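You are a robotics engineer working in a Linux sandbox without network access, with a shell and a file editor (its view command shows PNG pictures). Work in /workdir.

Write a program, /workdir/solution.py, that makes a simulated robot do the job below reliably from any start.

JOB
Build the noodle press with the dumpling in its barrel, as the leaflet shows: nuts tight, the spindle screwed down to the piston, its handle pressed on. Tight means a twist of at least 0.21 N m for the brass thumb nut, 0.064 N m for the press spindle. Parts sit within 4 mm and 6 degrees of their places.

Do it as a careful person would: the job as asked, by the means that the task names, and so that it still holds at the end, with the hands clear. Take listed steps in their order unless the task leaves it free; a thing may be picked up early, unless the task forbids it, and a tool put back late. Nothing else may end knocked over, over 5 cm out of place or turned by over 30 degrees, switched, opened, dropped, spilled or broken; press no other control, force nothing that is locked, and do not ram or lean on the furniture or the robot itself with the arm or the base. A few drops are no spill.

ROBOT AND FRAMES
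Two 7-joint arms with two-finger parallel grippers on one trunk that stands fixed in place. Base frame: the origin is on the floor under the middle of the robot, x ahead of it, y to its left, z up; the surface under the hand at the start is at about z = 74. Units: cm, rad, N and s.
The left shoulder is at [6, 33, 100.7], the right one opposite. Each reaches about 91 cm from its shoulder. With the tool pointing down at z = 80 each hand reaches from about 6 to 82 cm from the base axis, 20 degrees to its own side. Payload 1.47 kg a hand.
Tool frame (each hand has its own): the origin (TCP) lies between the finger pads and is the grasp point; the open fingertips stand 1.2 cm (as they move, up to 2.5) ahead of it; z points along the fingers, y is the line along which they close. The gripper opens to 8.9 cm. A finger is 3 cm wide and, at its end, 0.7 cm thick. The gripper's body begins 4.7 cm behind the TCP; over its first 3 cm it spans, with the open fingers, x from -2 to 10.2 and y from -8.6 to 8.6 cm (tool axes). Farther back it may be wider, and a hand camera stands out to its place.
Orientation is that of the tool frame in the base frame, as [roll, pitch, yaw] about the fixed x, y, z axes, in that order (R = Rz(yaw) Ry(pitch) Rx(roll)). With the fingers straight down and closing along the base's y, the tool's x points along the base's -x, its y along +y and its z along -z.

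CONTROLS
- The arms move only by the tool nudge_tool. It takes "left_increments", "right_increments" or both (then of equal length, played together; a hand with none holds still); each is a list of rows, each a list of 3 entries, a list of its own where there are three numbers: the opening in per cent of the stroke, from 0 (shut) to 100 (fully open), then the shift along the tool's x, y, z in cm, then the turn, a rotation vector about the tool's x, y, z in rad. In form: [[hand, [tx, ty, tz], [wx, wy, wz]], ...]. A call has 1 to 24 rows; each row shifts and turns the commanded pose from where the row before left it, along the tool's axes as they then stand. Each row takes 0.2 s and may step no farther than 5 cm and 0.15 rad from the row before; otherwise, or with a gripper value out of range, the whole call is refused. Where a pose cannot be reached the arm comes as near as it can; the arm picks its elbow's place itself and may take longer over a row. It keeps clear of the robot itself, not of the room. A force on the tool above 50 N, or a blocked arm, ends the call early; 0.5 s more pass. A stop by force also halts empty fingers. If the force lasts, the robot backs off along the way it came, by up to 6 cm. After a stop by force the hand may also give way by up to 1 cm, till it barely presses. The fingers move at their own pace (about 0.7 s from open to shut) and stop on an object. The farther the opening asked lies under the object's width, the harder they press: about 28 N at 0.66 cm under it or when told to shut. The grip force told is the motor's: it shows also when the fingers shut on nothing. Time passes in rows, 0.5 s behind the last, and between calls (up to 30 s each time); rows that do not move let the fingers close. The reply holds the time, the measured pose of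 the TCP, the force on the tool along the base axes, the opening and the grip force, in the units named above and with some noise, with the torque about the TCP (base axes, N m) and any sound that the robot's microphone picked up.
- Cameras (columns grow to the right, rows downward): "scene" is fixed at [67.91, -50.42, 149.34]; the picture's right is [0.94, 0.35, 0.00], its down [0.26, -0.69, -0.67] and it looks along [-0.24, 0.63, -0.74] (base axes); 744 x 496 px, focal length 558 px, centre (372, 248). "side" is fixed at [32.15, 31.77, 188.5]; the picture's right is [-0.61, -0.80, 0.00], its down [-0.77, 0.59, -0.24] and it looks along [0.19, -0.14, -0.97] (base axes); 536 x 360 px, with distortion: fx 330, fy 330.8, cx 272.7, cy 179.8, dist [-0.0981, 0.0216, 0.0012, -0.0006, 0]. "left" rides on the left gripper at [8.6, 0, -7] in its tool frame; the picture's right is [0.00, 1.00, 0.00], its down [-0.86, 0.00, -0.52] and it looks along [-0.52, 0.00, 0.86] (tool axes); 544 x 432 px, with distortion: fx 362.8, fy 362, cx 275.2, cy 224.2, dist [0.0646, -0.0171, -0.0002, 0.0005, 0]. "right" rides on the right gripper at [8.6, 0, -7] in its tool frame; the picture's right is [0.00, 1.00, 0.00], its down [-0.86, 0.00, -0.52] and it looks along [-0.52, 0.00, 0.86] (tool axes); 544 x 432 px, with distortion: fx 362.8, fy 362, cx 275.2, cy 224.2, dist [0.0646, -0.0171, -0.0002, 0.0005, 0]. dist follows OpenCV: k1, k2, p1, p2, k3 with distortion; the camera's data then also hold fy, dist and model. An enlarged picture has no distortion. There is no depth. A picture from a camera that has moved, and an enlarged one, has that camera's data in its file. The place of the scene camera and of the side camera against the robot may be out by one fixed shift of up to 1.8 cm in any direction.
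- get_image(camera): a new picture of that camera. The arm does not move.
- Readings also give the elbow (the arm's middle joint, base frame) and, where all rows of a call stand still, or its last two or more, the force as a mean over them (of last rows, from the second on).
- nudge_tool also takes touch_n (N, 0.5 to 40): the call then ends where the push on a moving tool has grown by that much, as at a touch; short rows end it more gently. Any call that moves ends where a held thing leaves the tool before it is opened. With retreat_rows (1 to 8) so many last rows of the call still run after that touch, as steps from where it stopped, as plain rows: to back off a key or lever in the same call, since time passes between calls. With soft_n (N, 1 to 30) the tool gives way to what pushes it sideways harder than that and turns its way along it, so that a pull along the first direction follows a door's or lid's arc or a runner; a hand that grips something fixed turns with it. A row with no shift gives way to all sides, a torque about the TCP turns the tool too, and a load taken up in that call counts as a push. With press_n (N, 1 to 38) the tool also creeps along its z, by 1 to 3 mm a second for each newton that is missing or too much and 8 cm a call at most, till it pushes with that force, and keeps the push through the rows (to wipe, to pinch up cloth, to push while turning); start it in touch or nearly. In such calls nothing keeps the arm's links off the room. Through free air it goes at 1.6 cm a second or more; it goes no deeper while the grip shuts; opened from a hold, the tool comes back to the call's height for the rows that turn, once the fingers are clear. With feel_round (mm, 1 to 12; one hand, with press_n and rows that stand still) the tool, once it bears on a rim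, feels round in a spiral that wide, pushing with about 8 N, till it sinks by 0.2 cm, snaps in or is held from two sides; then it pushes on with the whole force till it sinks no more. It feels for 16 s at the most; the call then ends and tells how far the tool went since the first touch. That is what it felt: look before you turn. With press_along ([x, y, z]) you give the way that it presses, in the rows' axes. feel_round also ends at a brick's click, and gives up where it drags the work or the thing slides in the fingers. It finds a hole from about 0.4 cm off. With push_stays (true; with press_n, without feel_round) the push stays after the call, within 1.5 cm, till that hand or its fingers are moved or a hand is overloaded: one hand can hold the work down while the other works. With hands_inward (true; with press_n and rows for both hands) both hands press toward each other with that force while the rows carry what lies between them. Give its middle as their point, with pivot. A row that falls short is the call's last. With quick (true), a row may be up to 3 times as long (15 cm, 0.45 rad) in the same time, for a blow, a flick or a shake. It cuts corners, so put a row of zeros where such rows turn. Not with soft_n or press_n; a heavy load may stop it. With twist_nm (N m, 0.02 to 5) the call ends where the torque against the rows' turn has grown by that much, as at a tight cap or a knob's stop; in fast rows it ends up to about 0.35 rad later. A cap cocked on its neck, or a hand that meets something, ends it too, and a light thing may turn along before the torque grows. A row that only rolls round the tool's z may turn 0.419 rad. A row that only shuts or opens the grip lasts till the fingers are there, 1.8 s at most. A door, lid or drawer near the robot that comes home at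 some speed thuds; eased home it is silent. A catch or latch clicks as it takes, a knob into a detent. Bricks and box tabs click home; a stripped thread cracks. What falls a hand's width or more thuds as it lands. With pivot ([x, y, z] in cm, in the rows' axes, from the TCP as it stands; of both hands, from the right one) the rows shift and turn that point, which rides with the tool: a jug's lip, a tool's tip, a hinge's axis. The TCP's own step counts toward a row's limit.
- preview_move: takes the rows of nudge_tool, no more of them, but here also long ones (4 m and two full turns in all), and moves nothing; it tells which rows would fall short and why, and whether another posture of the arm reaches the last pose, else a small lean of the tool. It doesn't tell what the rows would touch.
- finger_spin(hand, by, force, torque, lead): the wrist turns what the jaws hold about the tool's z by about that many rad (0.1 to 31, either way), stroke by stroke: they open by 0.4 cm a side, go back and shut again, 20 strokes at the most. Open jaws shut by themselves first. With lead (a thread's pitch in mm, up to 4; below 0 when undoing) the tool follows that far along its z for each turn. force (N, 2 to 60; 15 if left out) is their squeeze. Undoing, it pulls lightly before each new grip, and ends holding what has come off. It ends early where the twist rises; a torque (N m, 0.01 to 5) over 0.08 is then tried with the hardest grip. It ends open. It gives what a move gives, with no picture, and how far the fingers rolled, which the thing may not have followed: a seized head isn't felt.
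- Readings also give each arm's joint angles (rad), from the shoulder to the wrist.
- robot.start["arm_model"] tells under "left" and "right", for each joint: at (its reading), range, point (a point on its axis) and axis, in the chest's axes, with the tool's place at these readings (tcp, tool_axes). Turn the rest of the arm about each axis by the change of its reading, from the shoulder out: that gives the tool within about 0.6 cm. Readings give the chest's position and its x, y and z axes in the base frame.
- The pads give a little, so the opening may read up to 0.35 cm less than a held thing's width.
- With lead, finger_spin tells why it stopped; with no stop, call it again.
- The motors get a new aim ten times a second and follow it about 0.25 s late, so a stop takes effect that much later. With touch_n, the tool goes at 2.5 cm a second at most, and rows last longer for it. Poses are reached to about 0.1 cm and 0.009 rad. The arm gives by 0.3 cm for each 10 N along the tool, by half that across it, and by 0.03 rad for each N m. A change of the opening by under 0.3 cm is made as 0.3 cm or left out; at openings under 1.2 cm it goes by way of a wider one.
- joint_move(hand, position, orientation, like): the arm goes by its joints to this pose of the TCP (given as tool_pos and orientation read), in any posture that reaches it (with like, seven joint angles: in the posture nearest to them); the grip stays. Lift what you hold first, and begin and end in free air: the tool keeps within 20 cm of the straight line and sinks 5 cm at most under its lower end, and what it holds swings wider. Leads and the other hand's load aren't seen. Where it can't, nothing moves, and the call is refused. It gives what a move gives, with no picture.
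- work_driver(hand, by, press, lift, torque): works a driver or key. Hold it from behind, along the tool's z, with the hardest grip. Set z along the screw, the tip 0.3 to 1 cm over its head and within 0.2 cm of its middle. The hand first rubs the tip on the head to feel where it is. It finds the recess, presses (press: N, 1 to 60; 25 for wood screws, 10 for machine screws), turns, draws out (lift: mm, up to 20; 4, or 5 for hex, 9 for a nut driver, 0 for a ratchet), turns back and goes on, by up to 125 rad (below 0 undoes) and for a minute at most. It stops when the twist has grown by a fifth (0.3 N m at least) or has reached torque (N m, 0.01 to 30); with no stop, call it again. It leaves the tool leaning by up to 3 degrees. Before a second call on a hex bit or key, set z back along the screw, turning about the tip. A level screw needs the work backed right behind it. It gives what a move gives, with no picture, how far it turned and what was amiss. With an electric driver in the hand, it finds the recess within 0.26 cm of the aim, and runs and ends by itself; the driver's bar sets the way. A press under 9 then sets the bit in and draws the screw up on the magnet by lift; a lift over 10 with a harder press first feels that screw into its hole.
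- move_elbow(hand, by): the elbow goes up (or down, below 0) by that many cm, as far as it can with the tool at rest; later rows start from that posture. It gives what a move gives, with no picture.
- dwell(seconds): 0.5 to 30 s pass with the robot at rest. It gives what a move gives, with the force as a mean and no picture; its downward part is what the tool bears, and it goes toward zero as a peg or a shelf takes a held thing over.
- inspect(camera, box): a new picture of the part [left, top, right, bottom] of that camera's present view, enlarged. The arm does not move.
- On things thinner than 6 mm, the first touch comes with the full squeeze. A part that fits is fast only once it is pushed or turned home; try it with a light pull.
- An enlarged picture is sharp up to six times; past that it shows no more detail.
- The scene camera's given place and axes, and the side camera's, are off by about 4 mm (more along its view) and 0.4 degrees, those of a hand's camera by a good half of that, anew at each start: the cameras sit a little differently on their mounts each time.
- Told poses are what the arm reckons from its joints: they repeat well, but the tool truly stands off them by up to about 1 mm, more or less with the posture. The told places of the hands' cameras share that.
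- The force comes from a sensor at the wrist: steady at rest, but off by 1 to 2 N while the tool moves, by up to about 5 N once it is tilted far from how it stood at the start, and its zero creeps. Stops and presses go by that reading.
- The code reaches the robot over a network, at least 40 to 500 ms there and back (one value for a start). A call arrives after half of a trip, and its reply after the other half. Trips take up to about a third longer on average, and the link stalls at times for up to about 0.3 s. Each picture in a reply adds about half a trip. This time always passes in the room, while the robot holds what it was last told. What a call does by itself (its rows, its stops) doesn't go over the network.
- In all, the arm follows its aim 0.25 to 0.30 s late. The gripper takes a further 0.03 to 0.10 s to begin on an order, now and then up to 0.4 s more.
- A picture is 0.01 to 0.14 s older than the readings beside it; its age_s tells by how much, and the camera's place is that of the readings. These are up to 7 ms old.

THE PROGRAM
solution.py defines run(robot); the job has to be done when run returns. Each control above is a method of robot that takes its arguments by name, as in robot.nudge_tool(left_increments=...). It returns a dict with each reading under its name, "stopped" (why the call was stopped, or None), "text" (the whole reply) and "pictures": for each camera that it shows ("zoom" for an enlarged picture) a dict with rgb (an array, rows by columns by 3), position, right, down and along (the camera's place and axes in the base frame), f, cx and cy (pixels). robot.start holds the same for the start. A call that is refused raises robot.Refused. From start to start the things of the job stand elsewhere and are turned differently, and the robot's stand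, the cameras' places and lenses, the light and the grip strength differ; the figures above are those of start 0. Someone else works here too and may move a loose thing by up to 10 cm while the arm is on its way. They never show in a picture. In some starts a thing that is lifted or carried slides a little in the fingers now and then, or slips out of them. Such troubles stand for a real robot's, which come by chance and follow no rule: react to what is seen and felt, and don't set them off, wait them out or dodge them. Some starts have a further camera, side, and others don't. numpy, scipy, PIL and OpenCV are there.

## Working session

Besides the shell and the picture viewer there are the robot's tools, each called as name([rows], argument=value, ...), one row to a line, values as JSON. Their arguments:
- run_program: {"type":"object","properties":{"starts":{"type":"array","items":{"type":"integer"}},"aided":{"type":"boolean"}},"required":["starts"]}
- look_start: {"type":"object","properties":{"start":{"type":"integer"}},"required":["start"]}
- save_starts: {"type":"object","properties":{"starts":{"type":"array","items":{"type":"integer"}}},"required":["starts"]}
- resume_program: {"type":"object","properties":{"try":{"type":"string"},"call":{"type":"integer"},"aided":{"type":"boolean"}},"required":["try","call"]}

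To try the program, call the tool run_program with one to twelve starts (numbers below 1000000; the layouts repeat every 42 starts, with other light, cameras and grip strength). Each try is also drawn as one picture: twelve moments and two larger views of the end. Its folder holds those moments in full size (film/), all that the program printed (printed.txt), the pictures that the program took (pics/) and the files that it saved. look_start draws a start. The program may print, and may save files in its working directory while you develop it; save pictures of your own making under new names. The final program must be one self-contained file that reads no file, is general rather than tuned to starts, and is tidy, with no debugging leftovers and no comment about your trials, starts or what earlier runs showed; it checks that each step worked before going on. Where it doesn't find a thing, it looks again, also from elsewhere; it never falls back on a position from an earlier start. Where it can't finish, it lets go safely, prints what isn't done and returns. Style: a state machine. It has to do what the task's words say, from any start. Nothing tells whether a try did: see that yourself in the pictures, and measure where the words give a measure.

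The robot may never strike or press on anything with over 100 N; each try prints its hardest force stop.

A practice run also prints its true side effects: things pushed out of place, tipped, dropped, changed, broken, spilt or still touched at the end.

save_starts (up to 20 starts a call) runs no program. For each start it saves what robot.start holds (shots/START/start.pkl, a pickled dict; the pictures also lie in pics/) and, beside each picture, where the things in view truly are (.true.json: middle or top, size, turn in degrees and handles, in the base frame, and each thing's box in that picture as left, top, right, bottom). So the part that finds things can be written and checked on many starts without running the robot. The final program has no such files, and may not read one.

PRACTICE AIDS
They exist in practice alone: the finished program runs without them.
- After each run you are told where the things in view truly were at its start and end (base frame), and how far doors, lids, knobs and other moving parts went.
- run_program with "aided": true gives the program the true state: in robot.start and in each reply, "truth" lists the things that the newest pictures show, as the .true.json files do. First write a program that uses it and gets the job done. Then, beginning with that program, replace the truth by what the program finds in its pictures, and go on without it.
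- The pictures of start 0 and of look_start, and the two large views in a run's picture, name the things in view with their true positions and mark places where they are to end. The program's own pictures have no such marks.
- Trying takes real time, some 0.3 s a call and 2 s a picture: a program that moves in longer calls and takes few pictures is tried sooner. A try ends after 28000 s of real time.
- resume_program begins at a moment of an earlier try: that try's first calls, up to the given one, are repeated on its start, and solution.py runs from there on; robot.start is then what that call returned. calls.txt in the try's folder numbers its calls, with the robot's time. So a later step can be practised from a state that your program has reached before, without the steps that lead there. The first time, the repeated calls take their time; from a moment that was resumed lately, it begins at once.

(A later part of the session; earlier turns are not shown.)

```bash
cd /workdir && cat src/c_vision.py
```

```text
# ------------------------------------------------------------------------------ vision

CAMERA = np.array([8.6, 0.0, -7.0])      # a hand camera's place in the tool frame
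SIGHT = np.array([-0.516, 0.0, 0.856])   # and the way it looks


def fingertip(width):
    """How far the fingertips stand ahead of the TCP at an opening."""
    return math.sqrt(5.5 ** 2 - (width / 2 - 0.9) ** 2) - 3.0


def hand_boxes(width):
    """The hand as boxes in the tool frame, [lowest corner, highest corner]; fingers first."""
    end, half = fingertip(width), width / 2
    knuckle = min(half + 5.3, 0.27 * width + 6.2)
    finger = [[(-1.5, half, end - 1), (1.5, half + 0.7, end)],
              [(-1.5, half, end - 4.2), (1.5, half + 1.5, end - 1)],
              [(-1.2, half + 0.3, end - 6), (1.2, half + 2.8, end - 3.0)],
              [(-0.7, half + 1, end - 10), (0.7, knuckle, end - 5.5)]]
    mirrored = [[(lo[0], -hi[1], lo[2]), (hi[0], -lo[1], hi[2])] for lo, hi in finger]
    return np.array(finger + mirrored + [
        [(-2.6, -5.1, -8), (2.6, 5.1, -4.7)], [(-3.6, -5.1, -16), (3.6, 5.1, -8)],
        [(-5.5, -1.6, -12), (-3.2, 1.6, -8.4)], [(-5, -5, -30), (5, 5, -16)],
        [(3.6, -0.5, -13), (7.1, 0.5, -10)], [(7.1, -0.5, -12), (8.5, 0.5, -9)],
        [(7.6, -1.2, -10), (11, 1.2, -6.7)]], float)


class View:
    """A picture without distortion, its camera's pose, and the hand that carries the camera."""

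    def __init__(self, picture, tool, width, mount):
        self.f, self.centre = picture["f"], np.array([picture["cx"], picture["cy"]])
        rgb = np.ascontiguousarray(picture["rgb"], np.uint8)
        if "dist" in picture:
            def matrix(fy):
                return np.array([[self.f, 0, picture["cx"] - 0.5], [0, fy, picture["cy"] - 0.5], [0, 0, 1]])
            maps = cv2.initUndistortRectifyMap(matrix(picture.get("fy", self.f)), np.array(picture["dist"], float),
                                               None, matrix(self.f), rgb.shape[1::-1], cv2.CV_32FC1)
            rgb = cv2.remap(rgb, *maps, cv2.INTER_LINEAR, borderMode=cv2.BORDER_REPLICATE)
        self.rgb = cv2.GaussianBlur(rgb.astype(np.float32), (0, 0), 0.8)
        self.tone = np.sqrt(self.rgb + 4)
        self.size = np.array(rgb.shape[1::-1])
        axes = np.array([picture[key] for key in ("right", "down", "along")], float).T
        self.told = Pose(picture["position"], Rotation.from_matrix(axes).as_matrix())
        self.tool, self.width, self.fields = tool, width, {}
        self.remount(mount)

    def remount(self, mount):
        """Corrects the camera's pose by a shift and a turn in the tool frame."""
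        R, self.mount = self.tool.R, mount.copy()
        self.camera = Pose(self.told.p + R @ mount[:3], rot(R @ mount[3:]) @ self.told.R)

    def at(self, tool):
        """The same camera with the hand elsewhere, to tell what it would show."""
        view = copy.copy(self)
        view.tool, view.camera = tool, tool @ self.tool.inverse() @ self.camera
        return view

    def project(self, points):
        """Pixel coordinates and depths of points."""
        local = self.camera.local(points)
        depth = np.maximum(local[..., 2], 0.1)
        return local[..., :2] * (self.f / depth[..., None]) + self.centre - 0.5, depth

    def normals(self, points, tangents):
        """Unit normals, in the picture, of edges through points."""
        normals = np.cross(self.camera.local(points), tangents @ self.camera.R)[..., :2]
        return normals / (norm(normals, axis=-1, keepdims=True) + 1e-9)

    def shows(self, points):
        """Which points lie in the picture and not behind the fingers."""
        pixels, depth = self.project(points)
        shown = ((pixels > 9) & (pixels < self.size - 10)).all(-1) & (depth > 1)
        rays = self.tool.local(points) - CAMERA + 1e-9
        for box in hand_boxes(self.width)[:8]:
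            low, high = (box[0] - CAMERA) / rays, (box[1] - CAMERA) / rays
            enter, leave = np.minimum(low, high).max(-1), np.maximum(low, high).min(-1)
            shown &= (enter > leave) | (enter > 0.98)
        return shown

    @staticmethod
    def sample(image, pixels):
        found = cv2.remap(image, pixels.reshape(-1, pixels.shape[-2], 2).astype(np.float32), None, cv2.INTER_LINEAR)
        return found.reshape(*pixels.shape[:-1], -1)

    def colours(self, points):
        return self.sample(self.rgb, self.project(points)[0])

    def field(self, blur):
        """The edges' direction at each pixel, as a doubled angle's cosine and sine; zero where none."""
        blur = round(2 ** (round(2 * math.log2(max(blur, 0.7))) / 2), 1)
        if blur not in self.fields:
            tone = cv2.GaussianBlur(self.tone, (0, 0), max(0.3 * blur, 0.3))
            dx, dy = cv2.Sobel(tone, -1, 1, 0, scale=0.125), cv2.Sobel(tone, -1, 0, 1, scale=0.125)
            xx, yy, xy = ((a * b).sum(-1) for a, b in ((dx, dx), (dy, dy), (dx, dy)))
            tensor = cv2.GaussianBlur(np.dstack([xx - yy, 2 * xy, xx + yy]), (0, 0), blur)
            floor = 2 * np.median(tensor[::4, ::4, 2]) + 0.02 / blur
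            self.fields[blur] = tensor[..., :2] / (tensor[..., 2:] + floor)
        return self.fields[blur]

    def agreement(self, pixels, normals, blur):
        """How well the picture's edges run as expected at the pixels: 1 fully, 0 by chance."""
        found = self.sample(self.field(blur), pixels)
        x, y = normals[..., 0], normals[..., 1]
        return found[..., 0] * (x * x - y * y) + found[..., 1] * 2 * x * y

    def nearest_edges(self, pixels, normals, reach):
        """Distances in pixels along the normals to the likeliest edge, and weights for them."""
        steps = np.linspace(-1, 1, 33) * reach[:, None]
        line = pixels[:, None] + steps[..., None] * normals[:, None]
        aside = normals[:, None, ::-1] * [1, -1]
        ahead, behind = (sum(self.sample(self.rgb, line + shift * aside + side * normals[:, None])
                             for shift in (-1.5, 0, 1.5)) / 3 for side in (1, -1))
        strength = norm(ahead - behind, axis=-1) / (2 * np.sqrt(ahead.mean((1, 2)) + 4)[:, None])
        peak = np.zeros(strength.shape, bool)
        peak[:, 1:-1] = (strength[:, 1:-1] > strength[:, :-2]) & (strength[:, 1:-1] >= strength[:, 2:])
        trust = strength ** 2 / (strength ** 2 + 0.25)
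        likely = peak * trust * strength ** 0.3 * np.exp(-2 * np.linspace(-1, 1, 33) ** 2)
        best, rows = np.clip(likely.argmax(1), 1, 31), np.arange(len(pixels))
        before, at, after = (strength[rows, best + k] for k in (-1, 0, 1))
        fine = np.clip((before - after) / (2 * (before - 2 * at + after) - 1e-9), -0.5, 0.5)
        return steps[rows, best] + fine * reach / 16, (peak * trust)[rows, best]


def outline(bodies, view, others=()):
    """The bodies' edges that nothing known hides in a view: points and tangents."""
    found, eye = [], view.camera.p
    for body in bodies:
        points, tangents = body.shape.edges(body.pose.local(eye))
        points, tangents = body.pose(points), tangents @ body.pose.R.T
        shown = visible(points, view, {*bodies, *others} - {body})
        found.append((points[shown], tangents[shown]))
    return tuple(np.concatenate(each) for each in zip(*found))


def visible(points, view, bodies):
    """Which points a view shows past some bodies."""
    shown = view.shows(points)
    for body in bodies:
        if shown.any():
            shown[shown] = ~screens(body, points[shown], view.camera.p)
    return shown


def screens(body, points, eye):
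    """Which points a body hides from eye."""
    points, eye = body.pose.local(points), body.pose.local(eye)
    rays = eye - points + 1e-9
    low, high = (body.shape.skin.min(0) - points) / rays, (body.shape.skin.max(0) - points) / rays
    enter = np.maximum(np.minimum(low, high).max(1), 0.1 / norm(rays, axis=1))
    leave = np.minimum(np.maximum(low, high).min(1), 1)
    near, hidden = enter < leave, np.zeros(len(points), bool)
    if near.any():
        along = np.linspace(enter[near], leave[near], 20).T
        hidden[near] = body.shape.distance(points[near, None] + along[..., None] * rays[near, None]).min(1) < 0
    return hidden


def balance(normals):
    """Weights that let edges of all directions count alike, so that mere stripes score nothing."""
    sector = (np.arctan2(normals[:, 1], normals[:, 0]) * 4 / math.pi).round().astype(int) % 4
    weights = 1 / (np.bincount(sector)[sector] + 4)
    return weights / weights.sum()


def likeness(views, bodies, others=()):
    """How well the views' edges agree with the bodies', up to 1; None where too little shows."""
    scores = []
    for view in views:
        points, tangents = outline(bodies, view, others)
        if len(points) >= 16:
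            (pixels, depth), normals = view.project(points), view.normals(points, tangents)
            scores.append(view.agreement(pixels, normals, 0.05 * view.f / depth.mean()) @ balance(normals))
    return float(np.mean(scores)) if scores else None


class Group:
    """Bodies that move as one, by about `play` along and about the axes of `frame`."""

    def __init__(self, bodies, play, frame=None):
        self.bodies, self.play = bodies, np.array(play, float)
        self.frame = frame or upright(bodies[0].pose.p)
        self.motion = Pose()

    def move(self, amount):
        motion = self.frame @ Pose(amount[:3], rot(amount[3:])) @ self.frame.inverse()
        for body in self.bodies:
            body.pose = motion @ self.motion.inverse() @ body.pose
        self.motion = motion

    def pulls(self, view, points, tangents, reach):
        """How each edge point's error depends on the group's and the camera's motion; errors; weights."""
        points, tangents = self.motion(points), tangents @ self.motion.R.T
        (pixels, depth), normals = view.project(points), view.normals(points, tangents)
        errors, weights = view.nearest_edges(pixels, normals, np.maximum(reach * view.f / depth, 3))
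        across = np.c_[normals, -((pixels - view.centre) * normals).sum(1) / view.f] @ view.camera.R.T
        own = np.c_[across @ self.frame.R, np.cross(points - self.motion(self.frame.p), across) @ self.frame.R]
        mount = -np.c_[across @ view.tool.R, np.cross(points - view.camera.p, across) @ view.tool.R]
        return own, mount, errors * depth / view.f, weights / (0.02 + 0.003 * depth) ** 2


def fit(views, groups, reach, others=(), mount_play=np.zeros(6)):
    """Moves the groups onto the edges within reach in the views.

    With mount_play the camera's pose on the hand is fitted as well, and returned.
    """
    play = np.concatenate([group.play for group in groups] + [mount_play])
    free, x = play > 0, np.r_[np.zeros(6 * len(groups)), views[0].mount if views else np.zeros(6)]
    others = [*others, *(body for group in groups for body in group.bodies)]
    for turn in range(7):
        if turn in (0, 3):
            edges = []
            for (k, group), view in itertools.product(enumerate(groups), views):
                points, tangents = outline(group.bodies, view, others)
                if len(points):
                    edges.append((k, view, group.motion.local(points), tangents @ group.motion.R))
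        if not edges:
            break
        found = []
        for k, view, points, tangents in edges:
            own, mount, errors, weights = groups[k].pulls(view, points, tangents, reach)
            rows = np.zeros((len(own), len(play)))
            rows[:, 6 * k:6 * k + 6], rows[:, -6:] = own, mount
            found.append((rows[:, free], errors, weights))
        rows, errors, weights = (np.concatenate(each) for each in zip(*found))
        step, prior = np.zeros(free.sum()), play[free] ** -2
        for scale in np.array([1, 0.5, 0.3, 0.25]) * reach:
            weight = weights / (1 + ((errors - rows @ step) / scale) ** 2) ** 2
            step = np.linalg.solve(rows.T * weight @ rows + np.diag(prior),
                                   rows.T @ (weight * errors) - prior * x[free])
        x[free] += step
        for k, group in enumerate(groups):
            group.move(x[6 * k:6 * k + 6])
        if mount_play.any():
            for view in views:
                view.remount(x[-6:])
        reach = max(0.6 * reach, 0.12)
    return x[-6:]


def grid(centre, span, step, z):
    """Level points within span of centre, as rows by columns."""
    xs, ys = (middle + np.arange(-half, half + step / 2, step) for middle, half in zip(centre, span))
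    return np.stack(np.broadcast_arrays(xs[:, None], ys, z), -1)


def grid_scores(views, kind, rest, places, yaws, step):
    """For each place and yaw, how well a part that rests there in pose `rest` agrees with the views."""
    shape, total, count = SHAPES[kind], np.zeros((len(places), len(yaws))), np.zeros(len(places))
    for view in views:
        rays = view.camera.p - places
        slants = np.round(np.arctan2(norm(rays[:, :2], axis=1), rays[:, 2]) / 0.25) * 0.25
        slants *= len(yaws) == 1
        shown = view.shows(places + rest(shape.middle)[2] * UP)
        for slant in np.unique(slants[shown]):
            some = np.flatnonzero(shown & (slants == slant))
            points, tangents = shape.edges(rest.local(35 * np.array([math.sin(slant), 0, math.cos(slant)])))
            points, tangents = rest(points), tangents @ rest.R.T
            weights = balance(tangents @ rot([0, slant, 0]))
            few = np.searchsorted(np.cumsum(weights), (np.arange(40) + 0.5) / 40)
            points, tangents = points[few], tangents[few]
            blur = 0.5 * step * view.f / norm(rays[some], axis=1).mean()
            for k, yaw in enumerate(yaws):
                turns = np.arctan2(rays[some, 1], rays[some, 0]) if len(yaws) == 1 else np.array([yaw])
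                turns = rot(turns[:, None] * UP).transpose(0, 2, 1)
                placed = places[some, None] + points @ turns
                normals = view.normals(placed, tangents @ turns)
                total[some, k] += view.agreement(view.project(placed)[0], normals, blur).mean(1)
            count[some] += 1
    return total / (count[:, None] + 0.3)


def is_pale(views, body):
    spots = body.middle + [polar(1.2, angle, 1.2) for angle in range(6)]
    red, _, blue = np.median([view.colours(spots) for view in views] or np.zeros((1, 1, 3)), (0, 1))
    return red > 80 and 0.62 * red < blue < 1.25 * red


def socket_yaw(views, foot):
    """The yaw at which the foot's sockets lie on dark spots."""
    yaws = np.arange(-THIRD / 2, THIRD / 2, 0.01)
    probes = np.array([polar(radius, k * math.pi / 3, 3.2) for radius in (0.25, 1.05) for k in range(6)])
    spots = foot.pose.p + [[polar(LEG_CIRCLE, yaw + k * THIRD) + probes for k in range(3)] for yaw in yaws]
    scores = np.zeros(len(yaws))
    for view in views:
        tone = np.log(view.colours(spots).sum(-1) + 15)
        contrast = np.median(tone[..., 6:], -1) - tone[..., :6].mean(-1)
        scores += (np.clip(contrast, -0.3, 1) * view.shows(spots).all(-1)).sum(1)
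    return yaws[scores.argmax()]


def search(views, kind, rest, centre, span, floor, most, others):
    """The likeliest places of a part within span of centre, as (likeness, body).

    The part rests in pose `rest` on floor(places), which is not a number where it cannot be.
    """
    shape = SHAPES[kind]
    period = shape.period if abs(rest.R[2, 2]) > 0.99 else 2 * math.pi
    size = norm(rest(shape.skin)[:, :2], axis=1).max()
    step = min(max(0.4, size / 8), 1.0)
    places, found = grid(centre, span, step, 0).reshape(-1, 3), []
    places[:, 2] = floor(places)
    places = places[~np.isnan(places[:, 2])]
    yaws = np.arange(0, period, step / size) if period else [0.0]
    scores = grid_scores(views, kind, rest, places, yaws, step)
    while len(found) < most and scores.max(initial=0) > 0.08:
        at, turn = np.unravel_index(scores.argmax(), scores.shape)
        scores[norm(places - places[at], axis=1) < 1.5] = 0
        near = grid(places[at], (step, step), step / 3, places[at, 2]).reshape(-1, 3)
        turns = yaws[turn] + np.linspace(-1, 1, 7) * step / size if period else yaws
        fine = grid_scores(views, kind, rest, near, turns, step / 2)
        at, turn = np.unravel_index(fine.argmax(), fine.shape)
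        body = Body(kind, upright(near[at], turns[turn]) @ rest)
        seeing = [view for view in views if view.shows(body.middle)]
        if kind == "foot":
            fit(seeing, [Group([body], [0.5, 0.5, 0, 0, 0, 0])], 0.5, others)
            body.pose = upright(body.pose.p, socket_yaw(views, body))
        fit(seeing, [Group([body], [0.5, 0.5, 0, 0, 0, 0.1 * bool(period)])], 0.4, others)
        score = likeness(seeing, [body], others) or 0.0
        found.append((score if kind != "dumpling" or is_pale(seeing, body) else 0.0, body))
    return found


class Tray:
    """The rectangle of a blue tray."""

    def __init__(self, corners):
        self.pose = upright([*corners.mean(0), 0], wrap(heading(corners[1] - corners[0]), math.pi / 2))
        self.half = np.abs(self.pose.local(np.c_[corners, np.zeros(4)])).mean(0)[:2]
        x, y = self.half - 0.45
        self.rim = self.pose(tube(0, 0, 0, corners=[(x, y), (-x, y), (-x, -y), (x, -y)]).ring(RIM, 0, 0.5)[0])

    def depth(self, points):
        """How far inside the tray points lie."""
        return (self.half - np.abs(self.pose.local(points)[..., :2])).min(-1)


def find_trays(views, centre, span):
    places = grid(centre, span, 0.3, (TRAY + RIM) / 2)
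    votes = np.zeros(places.shape[:2])
    for view in views:
        red, _, blue = np.moveaxis(view.colours(places), -1, 0)
        votes += view.shows(places) * np.where(blue > 1.25 * red + 5, 1, -1)
    mask = cv2.morphologyEx((votes > 0).astype(np.uint8), cv2.MORPH_OPEN, np.ones((7, 7), np.uint8))
    trays = []
    for contour in cv2.findContours(mask, cv2.RETR_EXTERNAL, cv2.CHAIN_APPROX_NONE)[0]:
        if cv2.contourArea(contour) * 0.3 ** 2 > 300:
            points = places[contour[:, 0, 1], contour[:, 0, 0], :2]
            trays.append(Tray(cv2.boxPoints(cv2.minAreaRect(points.astype(np.float32))).astype(float)))
    return trays
```

```bash
cd /workdir && cat src/d_arm.py src/e_plan.py
```

```text
# -------------------------------------------------------------------------------- arms

STROKE = 8.89   # the fingers' widest opening
STILL = [0.0, 0.0, 0.0]


class Trouble(Exception):
    """Something did not go as planned."""


class Link:
    """The robot, its latest readings and the sounds that it has heard."""

    def __init__(self, robot):
        self.robot, self.reply, self.heard = robot, robot.start, set()

    def call(self, control, **arguments):
        try:
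            reply = getattr(self.robot, control)(**arguments)
        except self.robot.Refused as refusal:
            raise Trouble(f"{control} was refused: {refusal}") from refusal
        for sounds in re.findall(r"heard: (.*)", reply["text"]):
            self.heard.update(re.findall(r"\w+", sounds))
        self.reply = {**self.reply, "stopped": None, **reply}
        return self.reply


class Arm:
    """One arm with its hand, its camera and the part that it holds."""

    def __init__(self, link, hand):
        self.link, self.hand, self.side = link, hand, 1 if hand == "left" else -1
        start = link.robot.start
        chest, model = Pose(start["chest position"], np.array(start["chest axes"]).T), start["arm_model"][hand]
        self.zero, self.pivots = np.array(model["at"]), chest(model["point"])
        self.axes = np.array(model["axis"]) @ chest.R.T / norm(model["axis"], axis=1, keepdims=True)
        self.tool = chest @ Pose(model["tcp"], np.array(model["tool_axes"]).T)
        self.shoulder = self.pivots[0]
        self.parking = Pose([*(self.shoulder + polar(46, self.side * 0.6))[:2], 110], tool_axes(self.side * 0.6))
        self.mount = np.zeros(6)    # the correction of the camera's pose
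        self.asked = STROKE
        self.load = None            # the held Body
        self.hold = None            # and its pose in the tool frame
        self.last_view = self.view()

    def reading(self, name):
        return self.link.reply[f"{self.hand}_{name}"]

    @property
    def pose(self):
        return Pose(self.reading("tool_pos"), Rotation.from_euler("xyz", self.reading("orientation")).as_matrix())

    @property
    def width(self):
        return self.reading("width")

    def azimuth(self, point):
        return heading(point - self.shoulder)

    def turn(self, pose):
        """The side that the camera is on, from straight away from the shoulder."""
        return wrap(Pose(R=pose.R * [1, -1, -1]).yaw - self.azimuth(pose.p))

    def joints(self, poses):
        """Joint angles with the elbow up for tool poses; not a number where there are none."""
        p, R = np.array([pose.p for pose in poses]), np.array([pose.R for pose in poses])
        q = np.array([[-self.side * self.azimuth(pose.p), 0.2, 0, 1.8, 0, 1.2, self.side * self.turn(pose)]
                      for pose in poses])
        for _ in range(16):
            turned, shift, lines = np.tile(np.eye(3), (len(q), 1, 1)), np.zeros((len(q), 3)), []
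            for pivot, axis, angles in zip(self.pivots, self.axes, (q - self.zero).T):
                pivot, axis = turned @ pivot + shift, turned @ axis
                spin = rot(axis * angles[:, None])
                turned, shift = spin @ turned, np.einsum("nij,nj->ni", spin, shift - pivot) + pivot
                lines.append((pivot, axis))
            reached = turned @ self.tool.p + shift
            error = np.c_[(p - reached) / 30, rotvec(R @ (turned @ self.tool.R).transpose(0, 2, 1))]
            solved = norm(error, axis=1) < 0.004
            if solved.all():
                break
            rates = np.stack([np.c_[np.cross(axis, reached - pivot) / 30, axis] for pivot, axis in lines], 1)
            rates[:, 2] = 0
            change = np.linalg.solve(rates @ rates.transpose(0, 2, 1) + 3e-4 * np.eye(7), rates @ error[..., None])
            q += change[..., 0] / np.maximum(1, np.abs(change).max(1) / 0.4)
        return np.where(solved[:, None], q, np.nan)

    def slack(self, poses):
        """How far the joints stay from awkward angles at tool poses; below zero where they do not."""
        q = self.joints(poses).T
        return np.nan_to_num(np.min([q[3] - 0.62, 1.5 - np.abs(q[4]), q[5] - 0.2, 2.75 - np.abs(q[6])], 0), nan=-1)

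    def between(self, a, b, step=4.0):
        """Poses from a to b, a row apart, turning the way round that the wrist can."""
        yaw = self.turn(b) - self.turn(a) + wrap(self.azimuth(b.p) - self.azimuth(a.p))
        rest = rotvec(a.R.T @ rot(-yaw * UP) @ b.R)
        count = max(1, math.ceil(max(norm(b.p - a.p) / step, (abs(yaw) + norm(rest)) / 0.14)))
        return [Pose(a.p + t * (b.p - a.p), rot(t * yaw * UP) @ a.R @ rot(t * rest))
                for t in np.arange(1, count + 1) / count]

    def call(self, control, **arguments):
        """Works a control, keeps track of the load, and tells whether the call was cut short."""
        reply = self.link.call(control, **arguments)
        if self.load:
            self.load.pose = self.pose @ self.hold
        return bool(reply["stopped"])

    def nudge(self, steps, **options):
        """Plays (shift, turn) steps; tells whether they were cut short."""
        rows = [[100 * self.asked / STROKE, list(map(float, shift)), list(map(float, turn))] for shift, turn in steps]
        return any(self.call("nudge_tool", **{f"{self.hand}_increments": rows[k:k + 24]}, **options)
                   for k in range(0, len(rows), 24))

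    def follow(self, poses, **options):
        steps = [a.inverse() @ b for a, b in zip([self.pose, *poses], poses)]
        return self.nudge([(step.p, rotvec(step.R)) for step in steps], **options)

    def move(self, *goals, step=4.0):
        """Goes through the goals in straight lines, and makes sure that it got there."""
        stops = [self.pose, *goals]
        stopped = self.follow([pose for a, b in zip(stops, goals) for pose in self.between(a, b, step)])
        for _ in range(2):
            miss = self.pose.inverse() @ goals[-1]
            if norm(miss.p) < 0.25 and norm(rotvec(miss.R)) < 0.02:
                return
            if stopped or norm(miss.p) > 4:
                break
            stopped = self.follow(self.between(self.pose, goals[-1], 1.0))
        if stopped or norm(miss.p) > 1:
            raise Trouble(f"the {self.hand} hand fell short: {self.link.reply['stopped']}")

    def creep(self, shift, touch, step):
        """Shifts the hand until it meets a force; tells whether it did."""
        return self.follow(self.between(self.pose, self.pose + shift, step), touch_n=touch)

    def press_down(self, force, rows, **options):
        self.nudge([(STILL, STILL)] * rows, press_n=force, press_along=(-UP @ self.pose.R).tolist(), **options)

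    def grip(self, width):
        self.asked = min(max(float(width), 0.0), STROKE)
        self.nudge([(STILL, STILL)])

    def take(self, body):
        self.load, self.hold = body, self.pose.inverse() @ body.pose

    def unwind(self):
        """Goes to the parking place by the joints, which brings the elbow up."""
        self.move(self.pose + max(0, self.parking.p[2] - self.pose.p[2]) * UP)
        self.call("joint_move", hand=self.hand, position=self.parking.p.tolist(),
                  orientation=Rotation.from_matrix(self.parking.R).as_euler("xyz").tolist(),
                  like=self.joints([self.parking])[0].tolist())

    def view(self):
        """The view in the latest reply."""
        return View(self.link.reply["pictures"][self.hand], self.pose, self.width, self.mount)

    def look(self):
        self.call("get_image", camera=self.hand)
        self.last_view = self.view()
        return self.last_view

    def viewpoint(self, target, turn, lean, distance):
        """The tool pose from which the camera looks at target."""
        R = tool_axes(self.azimuth(target) + rad(turn), rad(lean))
        return Pose(target - R @ (CAMERA + distance * SIGHT), R)


# ---------------------------------------------------------------------------- planning

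SAFE = 2.2   # the gap that a travelling hand keeps to everything


class Scene:
    """What is known to stand on the table."""

    def __init__(self):
        self.trays = []
        self.loose = []     # parts that are still to be built in
        self.press = []     # the foot, and the parts on it in their order
        self.holders = []

    @property
    def bodies(self):
        return self.loose + self.press + self.holders

    def built(self, kind):
        return [body for body in self.press if body.kind == kind]

    def depth(self, points):
        """How far inside a tray points lie."""
        return np.max([tray.depth(points) for tray in self.trays], 0)

    def is_free(self, body):
        """Whether nothing else is known to be where a body is."""
        return all(a.shape.distance(a.pose.local(b.skin)).min() > 0.15
                   for other in self.loose + self.press if other is not body
                   and norm(other.middle - body.middle) < 25 for a, b in ((body, other), (other, body)))

    def obstacles(self, *but):
        """Points on all but some bodies, on the trays' rims, and on the leaflet that leans behind them."""
        points = [body.skin for body in self.bodies if body not in but]
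        for tray in self.trays:
            sheet = grid((15, 0), (15, 40), 2.0, 0).reshape(-1, 3)
            sheet = np.c_[tray.half[0] + 2.5 + 0.45 * sheet[:, 0], sheet[:, 1], TABLE + sheet[:, 0]]
            points += [tray.rim, tray.pose(sheet)]
        return np.concatenate(points or [np.zeros((1, 3))])

    def guides(self, step):
        """The bodies that the step's next part goes on or in."""
        guides, number = self.built(step.guide), len(self.built(step.kind))
        return guides[number:number + 1] if len(guides) == step.count else guides

    def place(self, step):
        """Where the step's next part is let go."""
        foot, guides = self.press[0].pose, self.guides(step)
        number = len(self.built(step.kind))
        middle, yaw = np.mean([guide.top for guide in guides], 0), foot.yaw
        if step.kind == "leg":
            middle, yaw = foot(CORNERS[number]), yaw + number * THIRD
        elif len(guides) == 3:
            yaw += np.mean([wrap(heading(leg.top - middle) - yaw, THIRD) for leg in guides])
        return upright([*middle[:2], foot.p[2] + step.seat], yaw)

    def aims(self, step):
        """The points of the guides that the step's next part meets first."""
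        points = np.concatenate([guide.skin for guide in self.guides(step)])
        gaps = SHAPES[step.kind].distance((self.place(step) + step.entry * UP).local(points))
        return points[gaps < gaps.min() + 0.5] + 0.1 * UP

    def spots(self, part):
        """Free places on the trays where a part can be put down, nearest to the press first."""
        places = np.concatenate([tray.pose(grid((0, 0), tray.half - part.shape.radius - 2, 2.5, TRAY).reshape(-1, 3))
                                 for tray in self.trays])
        for body in self.bodies:
            if body is not part:
                places = places[norm((places - body.middle)[:, :2], axis=1) > body.shape.radius + part.shape.radius + 3]
        return sorted(places, key=lambda place: norm(place - self.press[0].pose.p))


def clearance(points, tool, width):
    """The gap between a hand and the nearest of some points, up to 3 cm."""
    boxes, local = hand_boxes(width), tool.local(points)
    local = local[((local > boxes.min((0, 1)) - 3) & (local < boxes.max((0, 1)) + 3)).all(1)]
    outside = np.maximum(boxes[:, 0, None] - local, local - boxes[:, 1, None])
    return norm(np.maximum(outside, 0), axis=-1).min(initial=3.0)


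def lowest(tool, width):
    """The height of a hand's lowest corner."""
    boxes = hand_boxes(width)
    return tool.p[2] + (boxes * tool.R[2]).min(1).sum(1).min()


def room(arm, points, tool):
    """The gap round a hand and its load at a tool pose, up to 3 cm."""
    gaps = [clearance(points, tool, arm.width), lowest(tool, arm.width) - TRAY]
    if arm.load:
        shape, pose = arm.load.shape, tool @ arm.hold
        local = pose.local(points)
        local = local[((local > shape.skin.min(0) - 3) & (local < shape.skin.max(0) + 3)).all(1)]
        gaps += [shape.distance(local).min(initial=3.0), pose(shape.skin)[:, 2].min() - TRAY]
    return min(gaps)


def lookout(arm, tools, aims, scene):
    """The tool pose from which a hand sees the most of some points, the earlier ones preferred."""
    points, others = scene.obstacles(arm.load), [body for body in scene.press if body is not arm.load]
    best = (-math.inf, None)
    for k, (tool, slack) in enumerate(zip(tools, arm.slack(tools))):
        if slack > 0 and room(arm, points, tool) > SAFE:
            load = [Body(arm.load.kind, tool @ arm.hold)] if arm.load else []
            worth = visible(aims, arm.last_view.at(tool), others + load).mean() - 0.2 * k / len(tools)
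            best = max(best, (worth, tool), key=lambda each: each[0])
    return best[1]


def route(arm, goal, scene):
    """Poses that take an arm and its load up, across and down to goal, clear of everything."""
    start, gap = arm.pose, functools.partial(room, arm, scene.obstacles(arm.load))

    @functools.cache
    def passable(a, b, margin):
        poses = [a, *arm.between(a, b, 1.8 * margin)]
        if norm((a.p - b.p)[:2]) < 1 and norm(rotvec(a.R.T @ b.R)) < 0.1:
            margin = min(gap(a), gap(b), margin) - 0.4
        return all(gap(pose) >= margin for pose in poses) and (arm.slack(poses[1:]) > -0.15).all()

    rises = (0, 2, 5, 9, 13, 18, 24)
    line = arm.between(start, goal, 1.0)
    middle = line[len(line) // 2]
    inward = polar(1, arm.azimuth(middle.p) + math.pi)
    vias = [[middle + pull * inward + (z - middle.p[2]) * UP] for pull in (0, 10, 20) for z in (96, 102, 107, 113)]
    ways = [[first, *via, last, goal] for first, via, last in itertools.product(
        [start + rise * UP for rise in rises], [[], *vias], [goal + rise * UP for rise in rises])]
    ways.sort(key=lambda way: norm(np.diff([pose.p for pose in [start, *way]], axis=0), axis=1).sum())
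    for margin, way in itertools.product((SAFE, SAFE / 2), ways):
        if all(passable(a, b, margin) for a, b in zip([start, *way], way)):
            return way
    raise Trouble(f"the {arm.hand} hand finds no free way")


@dataclass
class Grasp:
    """A tool pose in a part's frame. Grasps of one family hold the part alike."""
    pose: Pose
    lean: float
    facing: float
    family: tuple
    back: float     # how far along its axis the hand comes in

    def near(self, pose):
        """The tool pose before the hand comes in on a part in that pose."""
        return pose @ self.pose @ Pose(-self.back * UP)


def grasps(step, leans):
    """The ways to hold a step's part."""
    shape, reach = SHAPES[step.kind], fingertip(step.width)
    period = 90 if step.kind == "leg" else round(math.degrees(shape.period)) or 15
    facings = {"plate": range(30, 360, 60), "handle": (90, 270)}.get(step.kind, range(0, 360, 15))
    inset = min(1.5, (shape.height - step.tips) / 2)
    for lean, facing in itertools.product(leans, facings):
        R = tool_axes(rad(facing), rad(lean))
        pads = (step.tips - inset * R[2, 2] + 1.5 * abs(R[2, 0])) * UP
        if step.kind == "plate":
            pads = pads + polar(3.93, rad(facing + (90 if facing % 120 == 90 else -90)))
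        elif step.kind == "dish":
            R = tool_axes(rad(facing), roll=-math.copysign(DISH_WALL, lean))
            pads = polar(4.55, heading(-R[:, 2]), step.tips) - inset * R[:, 2]
        yield Grasp(Pose(pads - (reach - inset) * R[:, 2], R), lean, rad(facing), (lean, facing % period),
                    shape.height - step.tips + 2.5)


def easiest(arm, step, pose, points, above):
    """For each family, the arm's easiest (cost, grasp) on a part in a pose, also when that far above it."""
    options, best = list(grasps(step, step.leans)), {}
    tools = [[pose @ grasp.pose, grasp.near(pose), pose @ grasp.pose + above * UP] for grasp in options]
    slacks = arm.slack(sum(tools, [])).reshape(-1, 3).min(1)
    for grasp, (tool, near, _), slack in zip(options, tools, slacks):
        if slack > 0:
            gap = min(clearance(points, each, step.opening) for each in (tool, near))
            cost = (abs(grasp.lean) / 30 + 3 * max(0.5 - slack, 0) + 2 * max(1.2 - gap, 0) - 0.2 * gap
                    + 0.15 * abs(arm.turn(tool)) + 0.01 * norm(tool.p - arm.shoulder))
            if gap > 0.15 and cost < best.get(grasp.family, (math.inf,))[0]:
                best[grasp.family] = (cost, grasp)
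    return best


@dataclass
class Plan:
    """An arm takes a part with one grasp, so that it has the other where it lets go."""
    arm: Arm
    take: Grasp
    put: Grasp
    spot: Pose = None   # where the part is put down for the other arm; None: it goes on the press

    def tool(self, place):
        """The tool pose that brings the held part to a place."""
        return place @ upright(yaw=self.put.facing - self.take.facing) @ self.arm.hold.inverse()


def plan_for(arms, step, part, scene):
    """The easiest way to get a part to the press, by way of a free spot if no arm reaches both."""
    def pairs(takes, puts):
        return [(takes[arm][family][0] + puts[arm][family][0], arm, takes[arm][family][1], puts[arm][family][1])
                for arm in takes for family in takes[arm].keys() & puts[arm].keys()]

    def options(pose, above):
        return {arm: easiest(arm, step, pose, points, above) for arm in arms}

    points, place = scene.obstacles(part, *scene.built("barrel")), scene.place(step)
    over = max(body.top[2] for body in scene.press) + SAFE - place.p[2] if step.kind != "leg" else 6
    takes, puts = options(part.pose, 6), options(place, over)
    if direct := pairs(takes, puts):
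        return Plan(*min(direct, key=lambda pair: pair[0])[1:])
    for spot in scene.spots(part)[:40:2] if step.kind not in ("leg", "spindle") else ():
        spot = upright(spot, part.pose.yaw)
        there = options(spot, 6)
        if pairs(there, puts) and (first := pairs(takes, there)):
            return Plan(*min(first, key=lambda pair: pair[0])[1:], spot)
    raise Trouble(f"no hand can bring the {step.kind} to the press")


def plan_strokes(arms, step, pose, points):
    """The arm that turns a threaded part the farthest in a stroke, and its grasps from start to end."""
    for lean in (0, 5, 10, 15):
        runs = []
        for arm in arms:
            options = sorted(grasps(step, [lean]), key=lambda grasp: -arm.turn(pose @ grasp.pose))
            tools = [pose @ grasp.pose for grasp in options]
            slacks = np.minimum(arm.slack(tools), arm.slack([grasp.near(pose) for grasp in options]))
            usable = [slack > 0 and clearance(points, tool, step.opening) > 0.5 for slack, tool in zip(slacks, tools)]
            runs += [(arm, [grasp for _, grasp in run])
                     for good, run in itertools.groupby(zip(usable, options), lambda each: each[0]) if good]
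        arm, run = max(runs, key=lambda each: len(each[1]), default=(None, []))
        if len(run) > 5:
            return arm, run
    raise Trouble(f"no hand can turn the {step.kind}")
```

```bash
cd /workdir && cat src/f_job.py
```

```text
# ----------------------------------------------------------------------------- the job

MOUNT_PLAY = np.array([0.3, 0.3, 0.3, 0.006, 0.006, 0.006])
IN_HOLDERS = ("leg", "spindle")
SEEN = 0.27     # the least likeness of a part that is really there


class State(enum.Enum):
    SURVEY = enum.auto()    # find the trays and all parts
    CHOOSE = enum.auto()    # pick the next part, the hand and the grasp
    REACH = enum.auto()     # bring the hand up to the part
    GRASP = enum.auto()     # take it and lift it
    HAND_ON = enum.auto()   # put it down where the other hand reaches it
    ALIGN = enum.auto()     # carry it to the press and line it up
    SEAT = enum.auto()      # lower it into its place
    RELEASE = enum.auto()   # let go and draw back
    CHECK = enum.auto()     # see that it sits where it should
    SCREW = enum.auto()     # turn it tight
    PRESS = enum.auto()     # press it on from above
    SEARCH = enum.auto()    # find a part that is not where it was
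    RECOVER = enum.auto()   # get clear after trouble
    FINISH = enum.auto()
    GIVE_UP = enum.auto()
    END = enum.auto()


def sliding(body, play):
    """A body that may have slid and turned on its support."""
    return Group([body], [play, play, 0, 0, 0, play / body.shape.radius * bool(body.shape.period)])


class Job:
    """The state machine: each state is the method of its name, which returns the next state."""

    def __init__(self, robot):
        self.link = Link(robot)
        self.arms = [Arm(self.link, hand) for hand in ("right", "left")]
        self.scene = Scene()
        self.todo = [step for step in LEAFLET for _ in range(step.count)]
        self.part = self.plan = self.arm = None
        self.troubles = 0

    @property
    def step(self):
        return self.todo[0]

    def run(self, state=State.SURVEY):
        while state is not State.END:
            try:
                state = self.enter(state)
            except Trouble as trouble:
                print(f"{self.step.kind if self.todo else 'end'}: {trouble}")
                self.troubles += 1
                if state in (State.FINISH, State.GIVE_UP):
                    state = State.END
                else:
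                    state = State.RECOVER if self.troubles <= 8 and state is not State.SURVEY else State.GIVE_UP

    def enter(self, state):
        return getattr(self, state.name.lower())()

    # ------------------------------------------------------------------------- helpers

    def park(self, arm):
        if norm(arm.pose.p - arm.parking.p) > 2:
            arm.move(*route(arm, arm.parking, self.scene))

    def travel(self, arm, goal):
        """Moves a hand to goal round everything, with the other one out of the way."""
        if arm is not self.arm:
            if self.arm:
                self.park(self.arm)
            self.arm = arm
        if abs(arm.reading("joint angles")[2]) > 0.9 and not arm.load and norm(goal.p - arm.pose.p) > 15:
            self.park(arm)
            arm.unwind()
        arm.move(*route(arm, goal, self.scene))

    def look_round(self, arm, target, stations):
        """Views of target from those (turn, lean, distance) stations that the arm reaches."""
        views = []
        for station in stations:
            pose = arm.viewpoint(target, *station)
            if arm.slack([pose])[0] > 0 and clearance(self.scene.obstacles(), pose, arm.width) > SAFE:
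                self.travel(arm, pose)
                views.append(arm.look())
        return views

    def holding(self):
        """Makes sure that the part is still between the fingers."""
        arm = self.plan.arm
        if abs(arm.width - self.step.width) > 0.3 + 0.15 * self.step.width or arm.reading("gripper_force") < 0.8:
            arm.load = None
            raise Trouble("it is not in the fingers")

    # -------------------------------------------------------------------------- survey

    def survey(self):
        scene, views = self.scene, {arm: [arm.last_view] for arm in self.arms}
        for arm in self.arms:
            arm.unwind()
        for arm, y in zip(self.arms + self.arms[1:], (-20, 20, 58)):
            views[arm] += self.look_round(arm, np.array([52, y, TRAY]), [(0, 22, 44)])
        rounds = [[(95, 0, 45), (-95, 0, 45), (0, 30, 40)], [(50, 15, 41), (-50, 15, 41), (140, 0, 45)]]
        for stations in rounds:
            trays = find_trays(sum(views.values(), []), (54, 18), (40, 76))
            for arm in self.arms if trays else ():
                tray = min(trays, key=lambda tray: abs(tray.pose.p[1] - 40 * arm.side))
                views[arm] += self.look_round(arm, tray.pose(TRAY * UP), stations)
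            self.take_stock(views)
            if not self.missing():
                return State.CHOOSE
        raise Trouble("not found: " + ", ".join(self.missing()))

    def surveyor(self, point):
        """The arm on whose side of the trays' middle a point lies; the left one has the foot, too."""
        return self.arms[int(point[1] > np.mean([tray.pose.p[1] for tray in self.scene.trays]) - 9)]

    def missing(self):
        found = [body.kind for body in self.scene.bodies]
        return [kind for kind, count in [("foot", 1)] + [(step.kind, step.count) for step in LEAFLET]
                if found.count(kind) < count]

    def take_stock(self, views):
        """Finds the trays and the parts in both hands' views, and corrects the cameras' poses by them."""
        scene, every = self.scene, sum(views.values(), [])
        scene.loose, scene.press, scene.holders = [], [], []
        for kinds, reach in ((("foot", "dish", "plate", "cup", "barrel", "dumpling", "piston", "yoke", "nut"), 0.7),
                             (("leg", "sleeve", "spindle", "handle"), 0.3)):
            scene.trays = find_trays(every, (54, 18), (40, 76))
            if not scene.trays:
                return
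            found = [each for kind in kinds for each in self.candidates(every, kind, (54, 18), (34, 70))]
            for score, body in sorted(found, key=lambda each: -each[0]):
                if score > SEEN and body.kind in self.missing() and scene.is_free(body):
                    (scene.press if body.kind == "foot" else scene.loose).append(body)
            for arm in self.arms:
                own = [sliding(body, 0.5) for body in scene.bodies if self.surveyor(body.pose.p) is arm]
                arm.mount = fit(views[arm], own, reach, scene.bodies, MOUNT_PLAY)
        for body in scene.press:
            body.pose = upright(body.pose.p, wrap(body.pose.yaw, THIRD))
        for body in scene.loose:
            if body.kind in IN_HOLDERS:
                body.pose = upright(body.pose.p, max(scene.trays, key=lambda t: t.depth(body.pose.p)).pose.yaw)
            if body.kind in (*IN_HOLDERS, "sleeve"):
                scene.holders.append(Body("holder", upright([*body.pose.p[:2], TRAY])))

    def candidates(self, views, kind, centre, span):
        """Places where the views show a part standing: the foot on the table, all else on the trays."""
        def floor(places):
            depth = self.scene.depth(places)
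            if kind == "foot":
                return np.where(depth < -5, TABLE, np.nan)
            return np.where(depth > 1, TRAY + 0.1 * (kind in IN_HOLDERS), np.nan)

        most = 4 + (STEPS[kind].count if kind in STEPS else -2)
        return search(views, kind, Pose(), centre, span, floor, most, self.scene.bodies)

    # ----------------------------------------------------------------- fetching a part

    def choose(self):
        if not self.todo:
            return State.FINISH
        if self.part not in self.scene.loose:
            self.part = min((body for body in self.scene.loose if body.kind == self.step.kind),
                            key=lambda body: norm(body.pose.p - self.scene.press[0].pose.p))
        self.plan = plan_for(self.arms, self.step, self.part, self.scene)
        return State.REACH

    def see_part(self, views, play):
        """Corrects the loose part's pose; tells whether it is there."""
        before, others = self.part.pose, self.scene.loose + self.scene.press
        fit(views, [sliding(self.part, play)], play + 0.1, others)
        if (likeness(views[-1:], [self.part], others) or 0) > SEEN:
            return True
        self.part.pose = before
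        return False

    def reach(self):
        arm, grasp = self.plan.arm, self.plan.take
        arm.grip(self.step.opening)
        self.travel(arm, grasp.near(self.part.pose) + 3 * UP)
        if not self.see_part([arm.look()], 0.6):
            return State.SEARCH
        arm.move(grasp.near(self.part.pose))
        return State.GRASP if self.see_part([arm.look()], 0.3) else State.SEARCH

    def grasp(self):
        arm, part, step = self.plan.arm, self.part, self.step
        near, goal = self.plan.take.near(part.pose), part.pose @ self.plan.take.pose
        arm.follow([near, *arm.between(near, goal, 0.5)], touch_n=7)
        if norm(arm.pose.p - goal.p) > 0.3:
            arm.move(near)
            raise Trouble("the fingers met something on their way in")
        if step.kind == "dumpling":
            self.grip_gently(arm)
        else:
            arm.grip(0)
        self.holding()
        arm.take(part)
        arm.hold.p[1] = self.plan.take.pose.inverse().p[1]
        arm.move(arm.pose + 3.5 * UP, step=0.8)
        self.holding()
        return State.HAND_ON if self.plan.spot else State.ALIGN

    def grip_gently(self, arm):
        """Closes the fingers by steps until they hold the dumpling without denting it."""
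        for squeeze in (0.35, 0.67, 1.0):
            arm.grip(self.step.width - squeeze)
            forces = []
            for _ in range(4):
                arm.call("dwell", seconds=0.5)
                forces.append(arm.reading("gripper_force"))
            if np.mean(forces) > 2.4:
                return

    def hand_on(self):
        arm, spot = self.plan.arm, self.plan.spot
        self.travel(arm, self.plan.tool(spot) + 3.5 * UP)
        self.holding()
        arm.move(self.plan.tool(spot) + 0.8 * UP)
        arm.creep(-1.2 * UP, 3, 0.1)
        self.let_go()
        self.part.pose = upright([*self.part.pose.p[:2], spot.p[2]], self.part.pose.yaw)
        return State.CHOOSE

    def let_go(self):
        arm = self.plan.arm
        arm.load = None
        arm.grip(self.step.opening)
        arm.move(arm.pose @ Pose(-self.plan.take.back * UP), step=1.5)

    # ------------------------------------------------------------------ building it in

    def see_press(self, views, reach, turn):
        """Corrects the press's pose as this hand sees it; tells whether it is there."""
        press, others = self.scene.press, self.scene.loose
        before = [body.pose for body in press]
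        fit(views, [Group(press, [reach, reach, 0, 0, 0, turn])], reach, others)
        if (likeness(views, press, others) or 0) > SEEN:
            return True
        for body, pose in zip(press, before):
            body.pose = pose
        return False

    def see_load(self, view):
        """Corrects the held part's pose in the fingers."""
        arm, roll = self.plan.arm, 0.03 if self.step.kind == "dish" else 0.003
        for reach in (0.6, 0.25):
            fit([view], [Group([arm.load], [0.2, 0.05, 0.1, roll, 0.02, 0.003], arm.pose)], reach, self.scene.press)
        arm.take(arm.load)

    def see_guides(self, view):
        """Corrects the poses of the bodies that the part has to find."""
        guides = self.scene.guides(self.step)
        if guides[0].kind != "foot":
            frame = upright(self.scene.press[0].pose.p)
            fit([view], [Group(guides, [0.05, 0.05, 0, 0, 0, 0.002], frame)], 0.25, self.scene.bodies)

    def hover(self, height):
        """The tool pose that holds the part that far above where it meets its guide."""
        return self.plan.tool(self.scene.place(self.step)) + (self.step.entry + height) * UP

    def align(self):
        arm, scene, hover = self.plan.arm, self.scene, self.hover(3.5)
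        shifts = sorted(itertools.product((0, -3), (0, 3, -3, 6, -6), (0, 3)), key=norm)
        tools = [hover + (hover.R @ [x, y, 0] * [1, 1, 0] + z * UP) for x, y, z in shifts]
        for goal, reach in ((lookout(arm, tools, scene.aims(self.step), scene) or hover, 0.7), (None, 0.25)):
            self.travel(arm, goal or self.hover(0.9))
            self.holding()
            view = arm.look()
            self.see_load(view)
            if goal or visible(scene.aims(self.step), view, scene.bodies).mean() > 0.2:
                if not self.see_press([view], reach, 0.002):
                    raise Trouble("the press is not where it was")
                self.see_guides(view)
        return State.SEAT

    def seat(self):
        arm, step, place = self.plan.arm, self.step, self.scene.place(self.step)
        self.link.heard.clear()

        def gap():
            return arm.load.pose.p[2] - place.p[2]

        def lower(to, touch, pace):
            if gap() > to:
                arm.creep((to - gap()) * UP, touch, pace)

        arm.follow([self.hover(1.1), self.hover(0.5)])
        inside = max(step.entry - 0.9, 0)
        lower(inside - 0.1, 5, 0.1)
        if gap() > (step.entry + inside) / 2 and step.push:
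            arm.press_down(min(step.push + 2, 10), 5, feel_round=4)
        if gap() > (step.entry + inside) / 2:
            raise Trouble("it does not go in")
        for _ in range(3):
            if gap() > 1.0:
                lower(0.7, 10, 0.5)
        if step.push:
            lower(-0.4 - step.push / 30, step.push, 0.1)
        else:
            lower(0, 4, 0.1)
        self.holding()
        return State.RELEASE

    def release(self):
        self.let_go()
        place = self.scene.place(self.step)
        if self.step.kind == "dumpling":
            place.p[2] = self.scene.built("barrel")[0].pose.p[2]
        self.part.pose = place
        return State.CHECK

    def inspect_press(self, arm, aims):
        """A view of the press from where the hand sees the most of some points."""
        stations = itertools.product((24, 32), (0, 15, 30, -15), (0, 40, -40, 80, -80, 120, -120))
        tools = [arm.viewpoint(aims.mean(0), turn, lean, distance) for distance, lean, turn in stations]
        tools.sort(key=lambda tool: norm(tool.p - arm.pose.p) + 10 * abs(arm.turn(tool) - arm.turn(arm.pose)))
        if tool := lookout(arm, tools, aims, self.scene):
            self.travel(arm, tool)
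        return arm.look()

    def check(self):
        arm, part, step, scene = self.plan.arm, self.part, self.step, self.scene
        scene.loose.remove(part)
        scene.press.append(part)
        crown = part.skin[part.shape.skin[:, 2] > part.shape.height - 0.1] + 0.1 * UP
        views = [arm.look(), self.inspect_press(arm, np.r_[crown, *[[leg.top + UP] * 4 for leg in scene.built("leg")]])]
        self.see_press(views, 0.3, 0.01)
        found = Body(part.kind, part.pose)
        others = [body for body in scene.bodies if body is not part]
        fit(views, [Group([found], [0.3, 0.3, 0.3, 0.04, 0.04, 0])], 0.5, others)
        self.verdict = ([likeness([view], [found], others) for view in views], found.pose.p - part.pose.p, found.pose.tilt)
        if step.thread:
            return State.SCREW
        if step.kind == "handle" and "snap" not in self.link.heard:
            return State.PRESS
        return self.done()

    def done(self):
        self.todo.pop(0)
        self.troubles = 0
        return State.CHOOSE

    def screw(self):
        part, step, thread = self.part, self.step, self.step.thread
        arm, run = plan_strokes(self.arms, step, part.pose, self.scene.obstacles(part))
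        arm.grip(step.opening)
        self.travel(arm, run[0].near(part.pose))
        if not self.see_press([arm.look()], 0.6, 0.002):
            raise Trouble("the press is not where it was")
        near, first = run[0].near(part.pose), part.pose @ run[0].pose
        arm.follow([near, *arm.between(near, first, 0.5)], touch_n=7)
        if norm(arm.pose.p - first.p) > 0.3:
            raise Trouble("the fingers met something on their way in")
        home = self.scene.press[0].pose.p[2] + thread.home
        turned, stops = 0.0, 0
        while stops < 2:
            if turned > 70:
                raise Trouble("it does not get tight")
            arm.grip(0)
            angle, stopped = self.stroke(arm, run, part.pose.p[2] - home < 1.2 * thread.pitch)
            stops = stops + 1 if stopped and (angle < 0.5 or not stops) else int(stopped)
            turned += angle
            part.pose.p[2] = max(home, part.pose.p[2] - angle * thread.pitch / (2 * math.pi))
            arm.grip(step.opening)
            if stops < 2:
                self.swing_back(arm, run)
        arm.move(arm.pose @ Pose(-run[0].back * UP), step=1.5)
        part.pose.p[2] = home
        return self.done()

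    def stroke(self, arm, run, slowly):
        """Turns the held part clockwise as far as the wrist goes; returns the angle and whether it got tight."""
        before, span = arm.turn(arm.pose), rad(15) * (len(run) - 1)
        sink = -(0.1 + span * self.step.thread.pitch / (4 * math.pi)) * UP
        if run[0].lean:
            poses = [self.part.pose @ grasp.pose + sink for grasp in run]
            path = [pose for a, b in zip([arm.pose, *poses], poses) for pose in arm.between(a, b)]
            stopped = arm.follow(path, twist_nm=self.step.thread.twist)
        else:
            count = math.ceil(span / (0.13 if slowly else 0.3))
            arm.nudge([(sink @ arm.pose.R, STILL)])
            stopped = arm.nudge([(STILL, span / count * UP)] * count, twist_nm=self.step.thread.twist)
        return before - arm.turn(arm.pose), stopped

    def swing_back(self, arm, run):
        """Brings the open fingers back to the start of a stroke."""
        poses = [self.part.pose @ grasp.pose for grasp in reversed(run)]
        if run[0].lean:
            arm.move(*[pose for pose in poses[:-1] if arm.turn(pose) > arm.turn(arm.pose)], poses[-1])
        else:
            angle = arm.turn(poses[-1]) - arm.turn(arm.pose)
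            count = max(1, math.ceil(angle / 0.4))
            arm.nudge([(STILL, -angle / count * UP)] * count)
            arm.follow([poses[-1]])

    def press(self):
        arm = self.plan.arm
        tool = Pose(self.part.top + (fingertip(0) + 1) * UP, arm.pose.R)
        arm.grip(0)
        arm.move(tool)
        arm.creep(-1.6 * UP, 6, 0.1)
        for force in (22, 30, 38):
            if "snap" not in self.link.heard:
                arm.press_down(force, 12)
        arm.move(arm.pose + 4 * UP)
        return self.done()

    # ------------------------------------------------------------------------- trouble

    def search(self):
        part = self.part
        arm = min(self.arms, key=lambda arm: norm(part.pose.p - arm.shoulder))
        self.scene.loose.remove(part)
        try:
            views = self.look_round(arm, part.pose.p * [1, 1, 0] + TRAY * UP, [(70, 10, 40), (-70, 10, 40), (0, 30, 38)])
            found = [each for each in self.candidates(views, part.kind, part.pose.p, (16, 16))
                     if each[0] > SEEN and self.scene.is_free(each[1])]
        finally:
            self.scene.loose.append(part)
        if not found:
            raise Trouble("it is nowhere to be seen")
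        self.troubles += 1
        part.pose = max(found, key=lambda each: each[0])[1].pose
        return State.CHOOSE if self.troubles <= 8 else State.GIVE_UP

    def recover(self):
        arm = self.arm
        if arm.load:
            self.holding()
            arm.move(arm.pose + 2 * UP, step=0.8)
            return State.HAND_ON if self.plan.spot else State.ALIGN
        arm.grip(self.step.opening)
        arm.move(arm.pose @ Pose(-5 * UP), step=1.5)
        return State.SEARCH if self.part in self.scene.loose else State.SCREW

    def finish(self):
        for arm in self.arms:
            self.park(arm)
        print("The noodle press is built.")
        return State.END

    def give_up(self):
        print("Not done:", ", ".join(step.kind for step in self.todo))
        for arm in self.arms:
            self.park(arm)
        return State.END


def run(robot):
    Job(robot).run()
```

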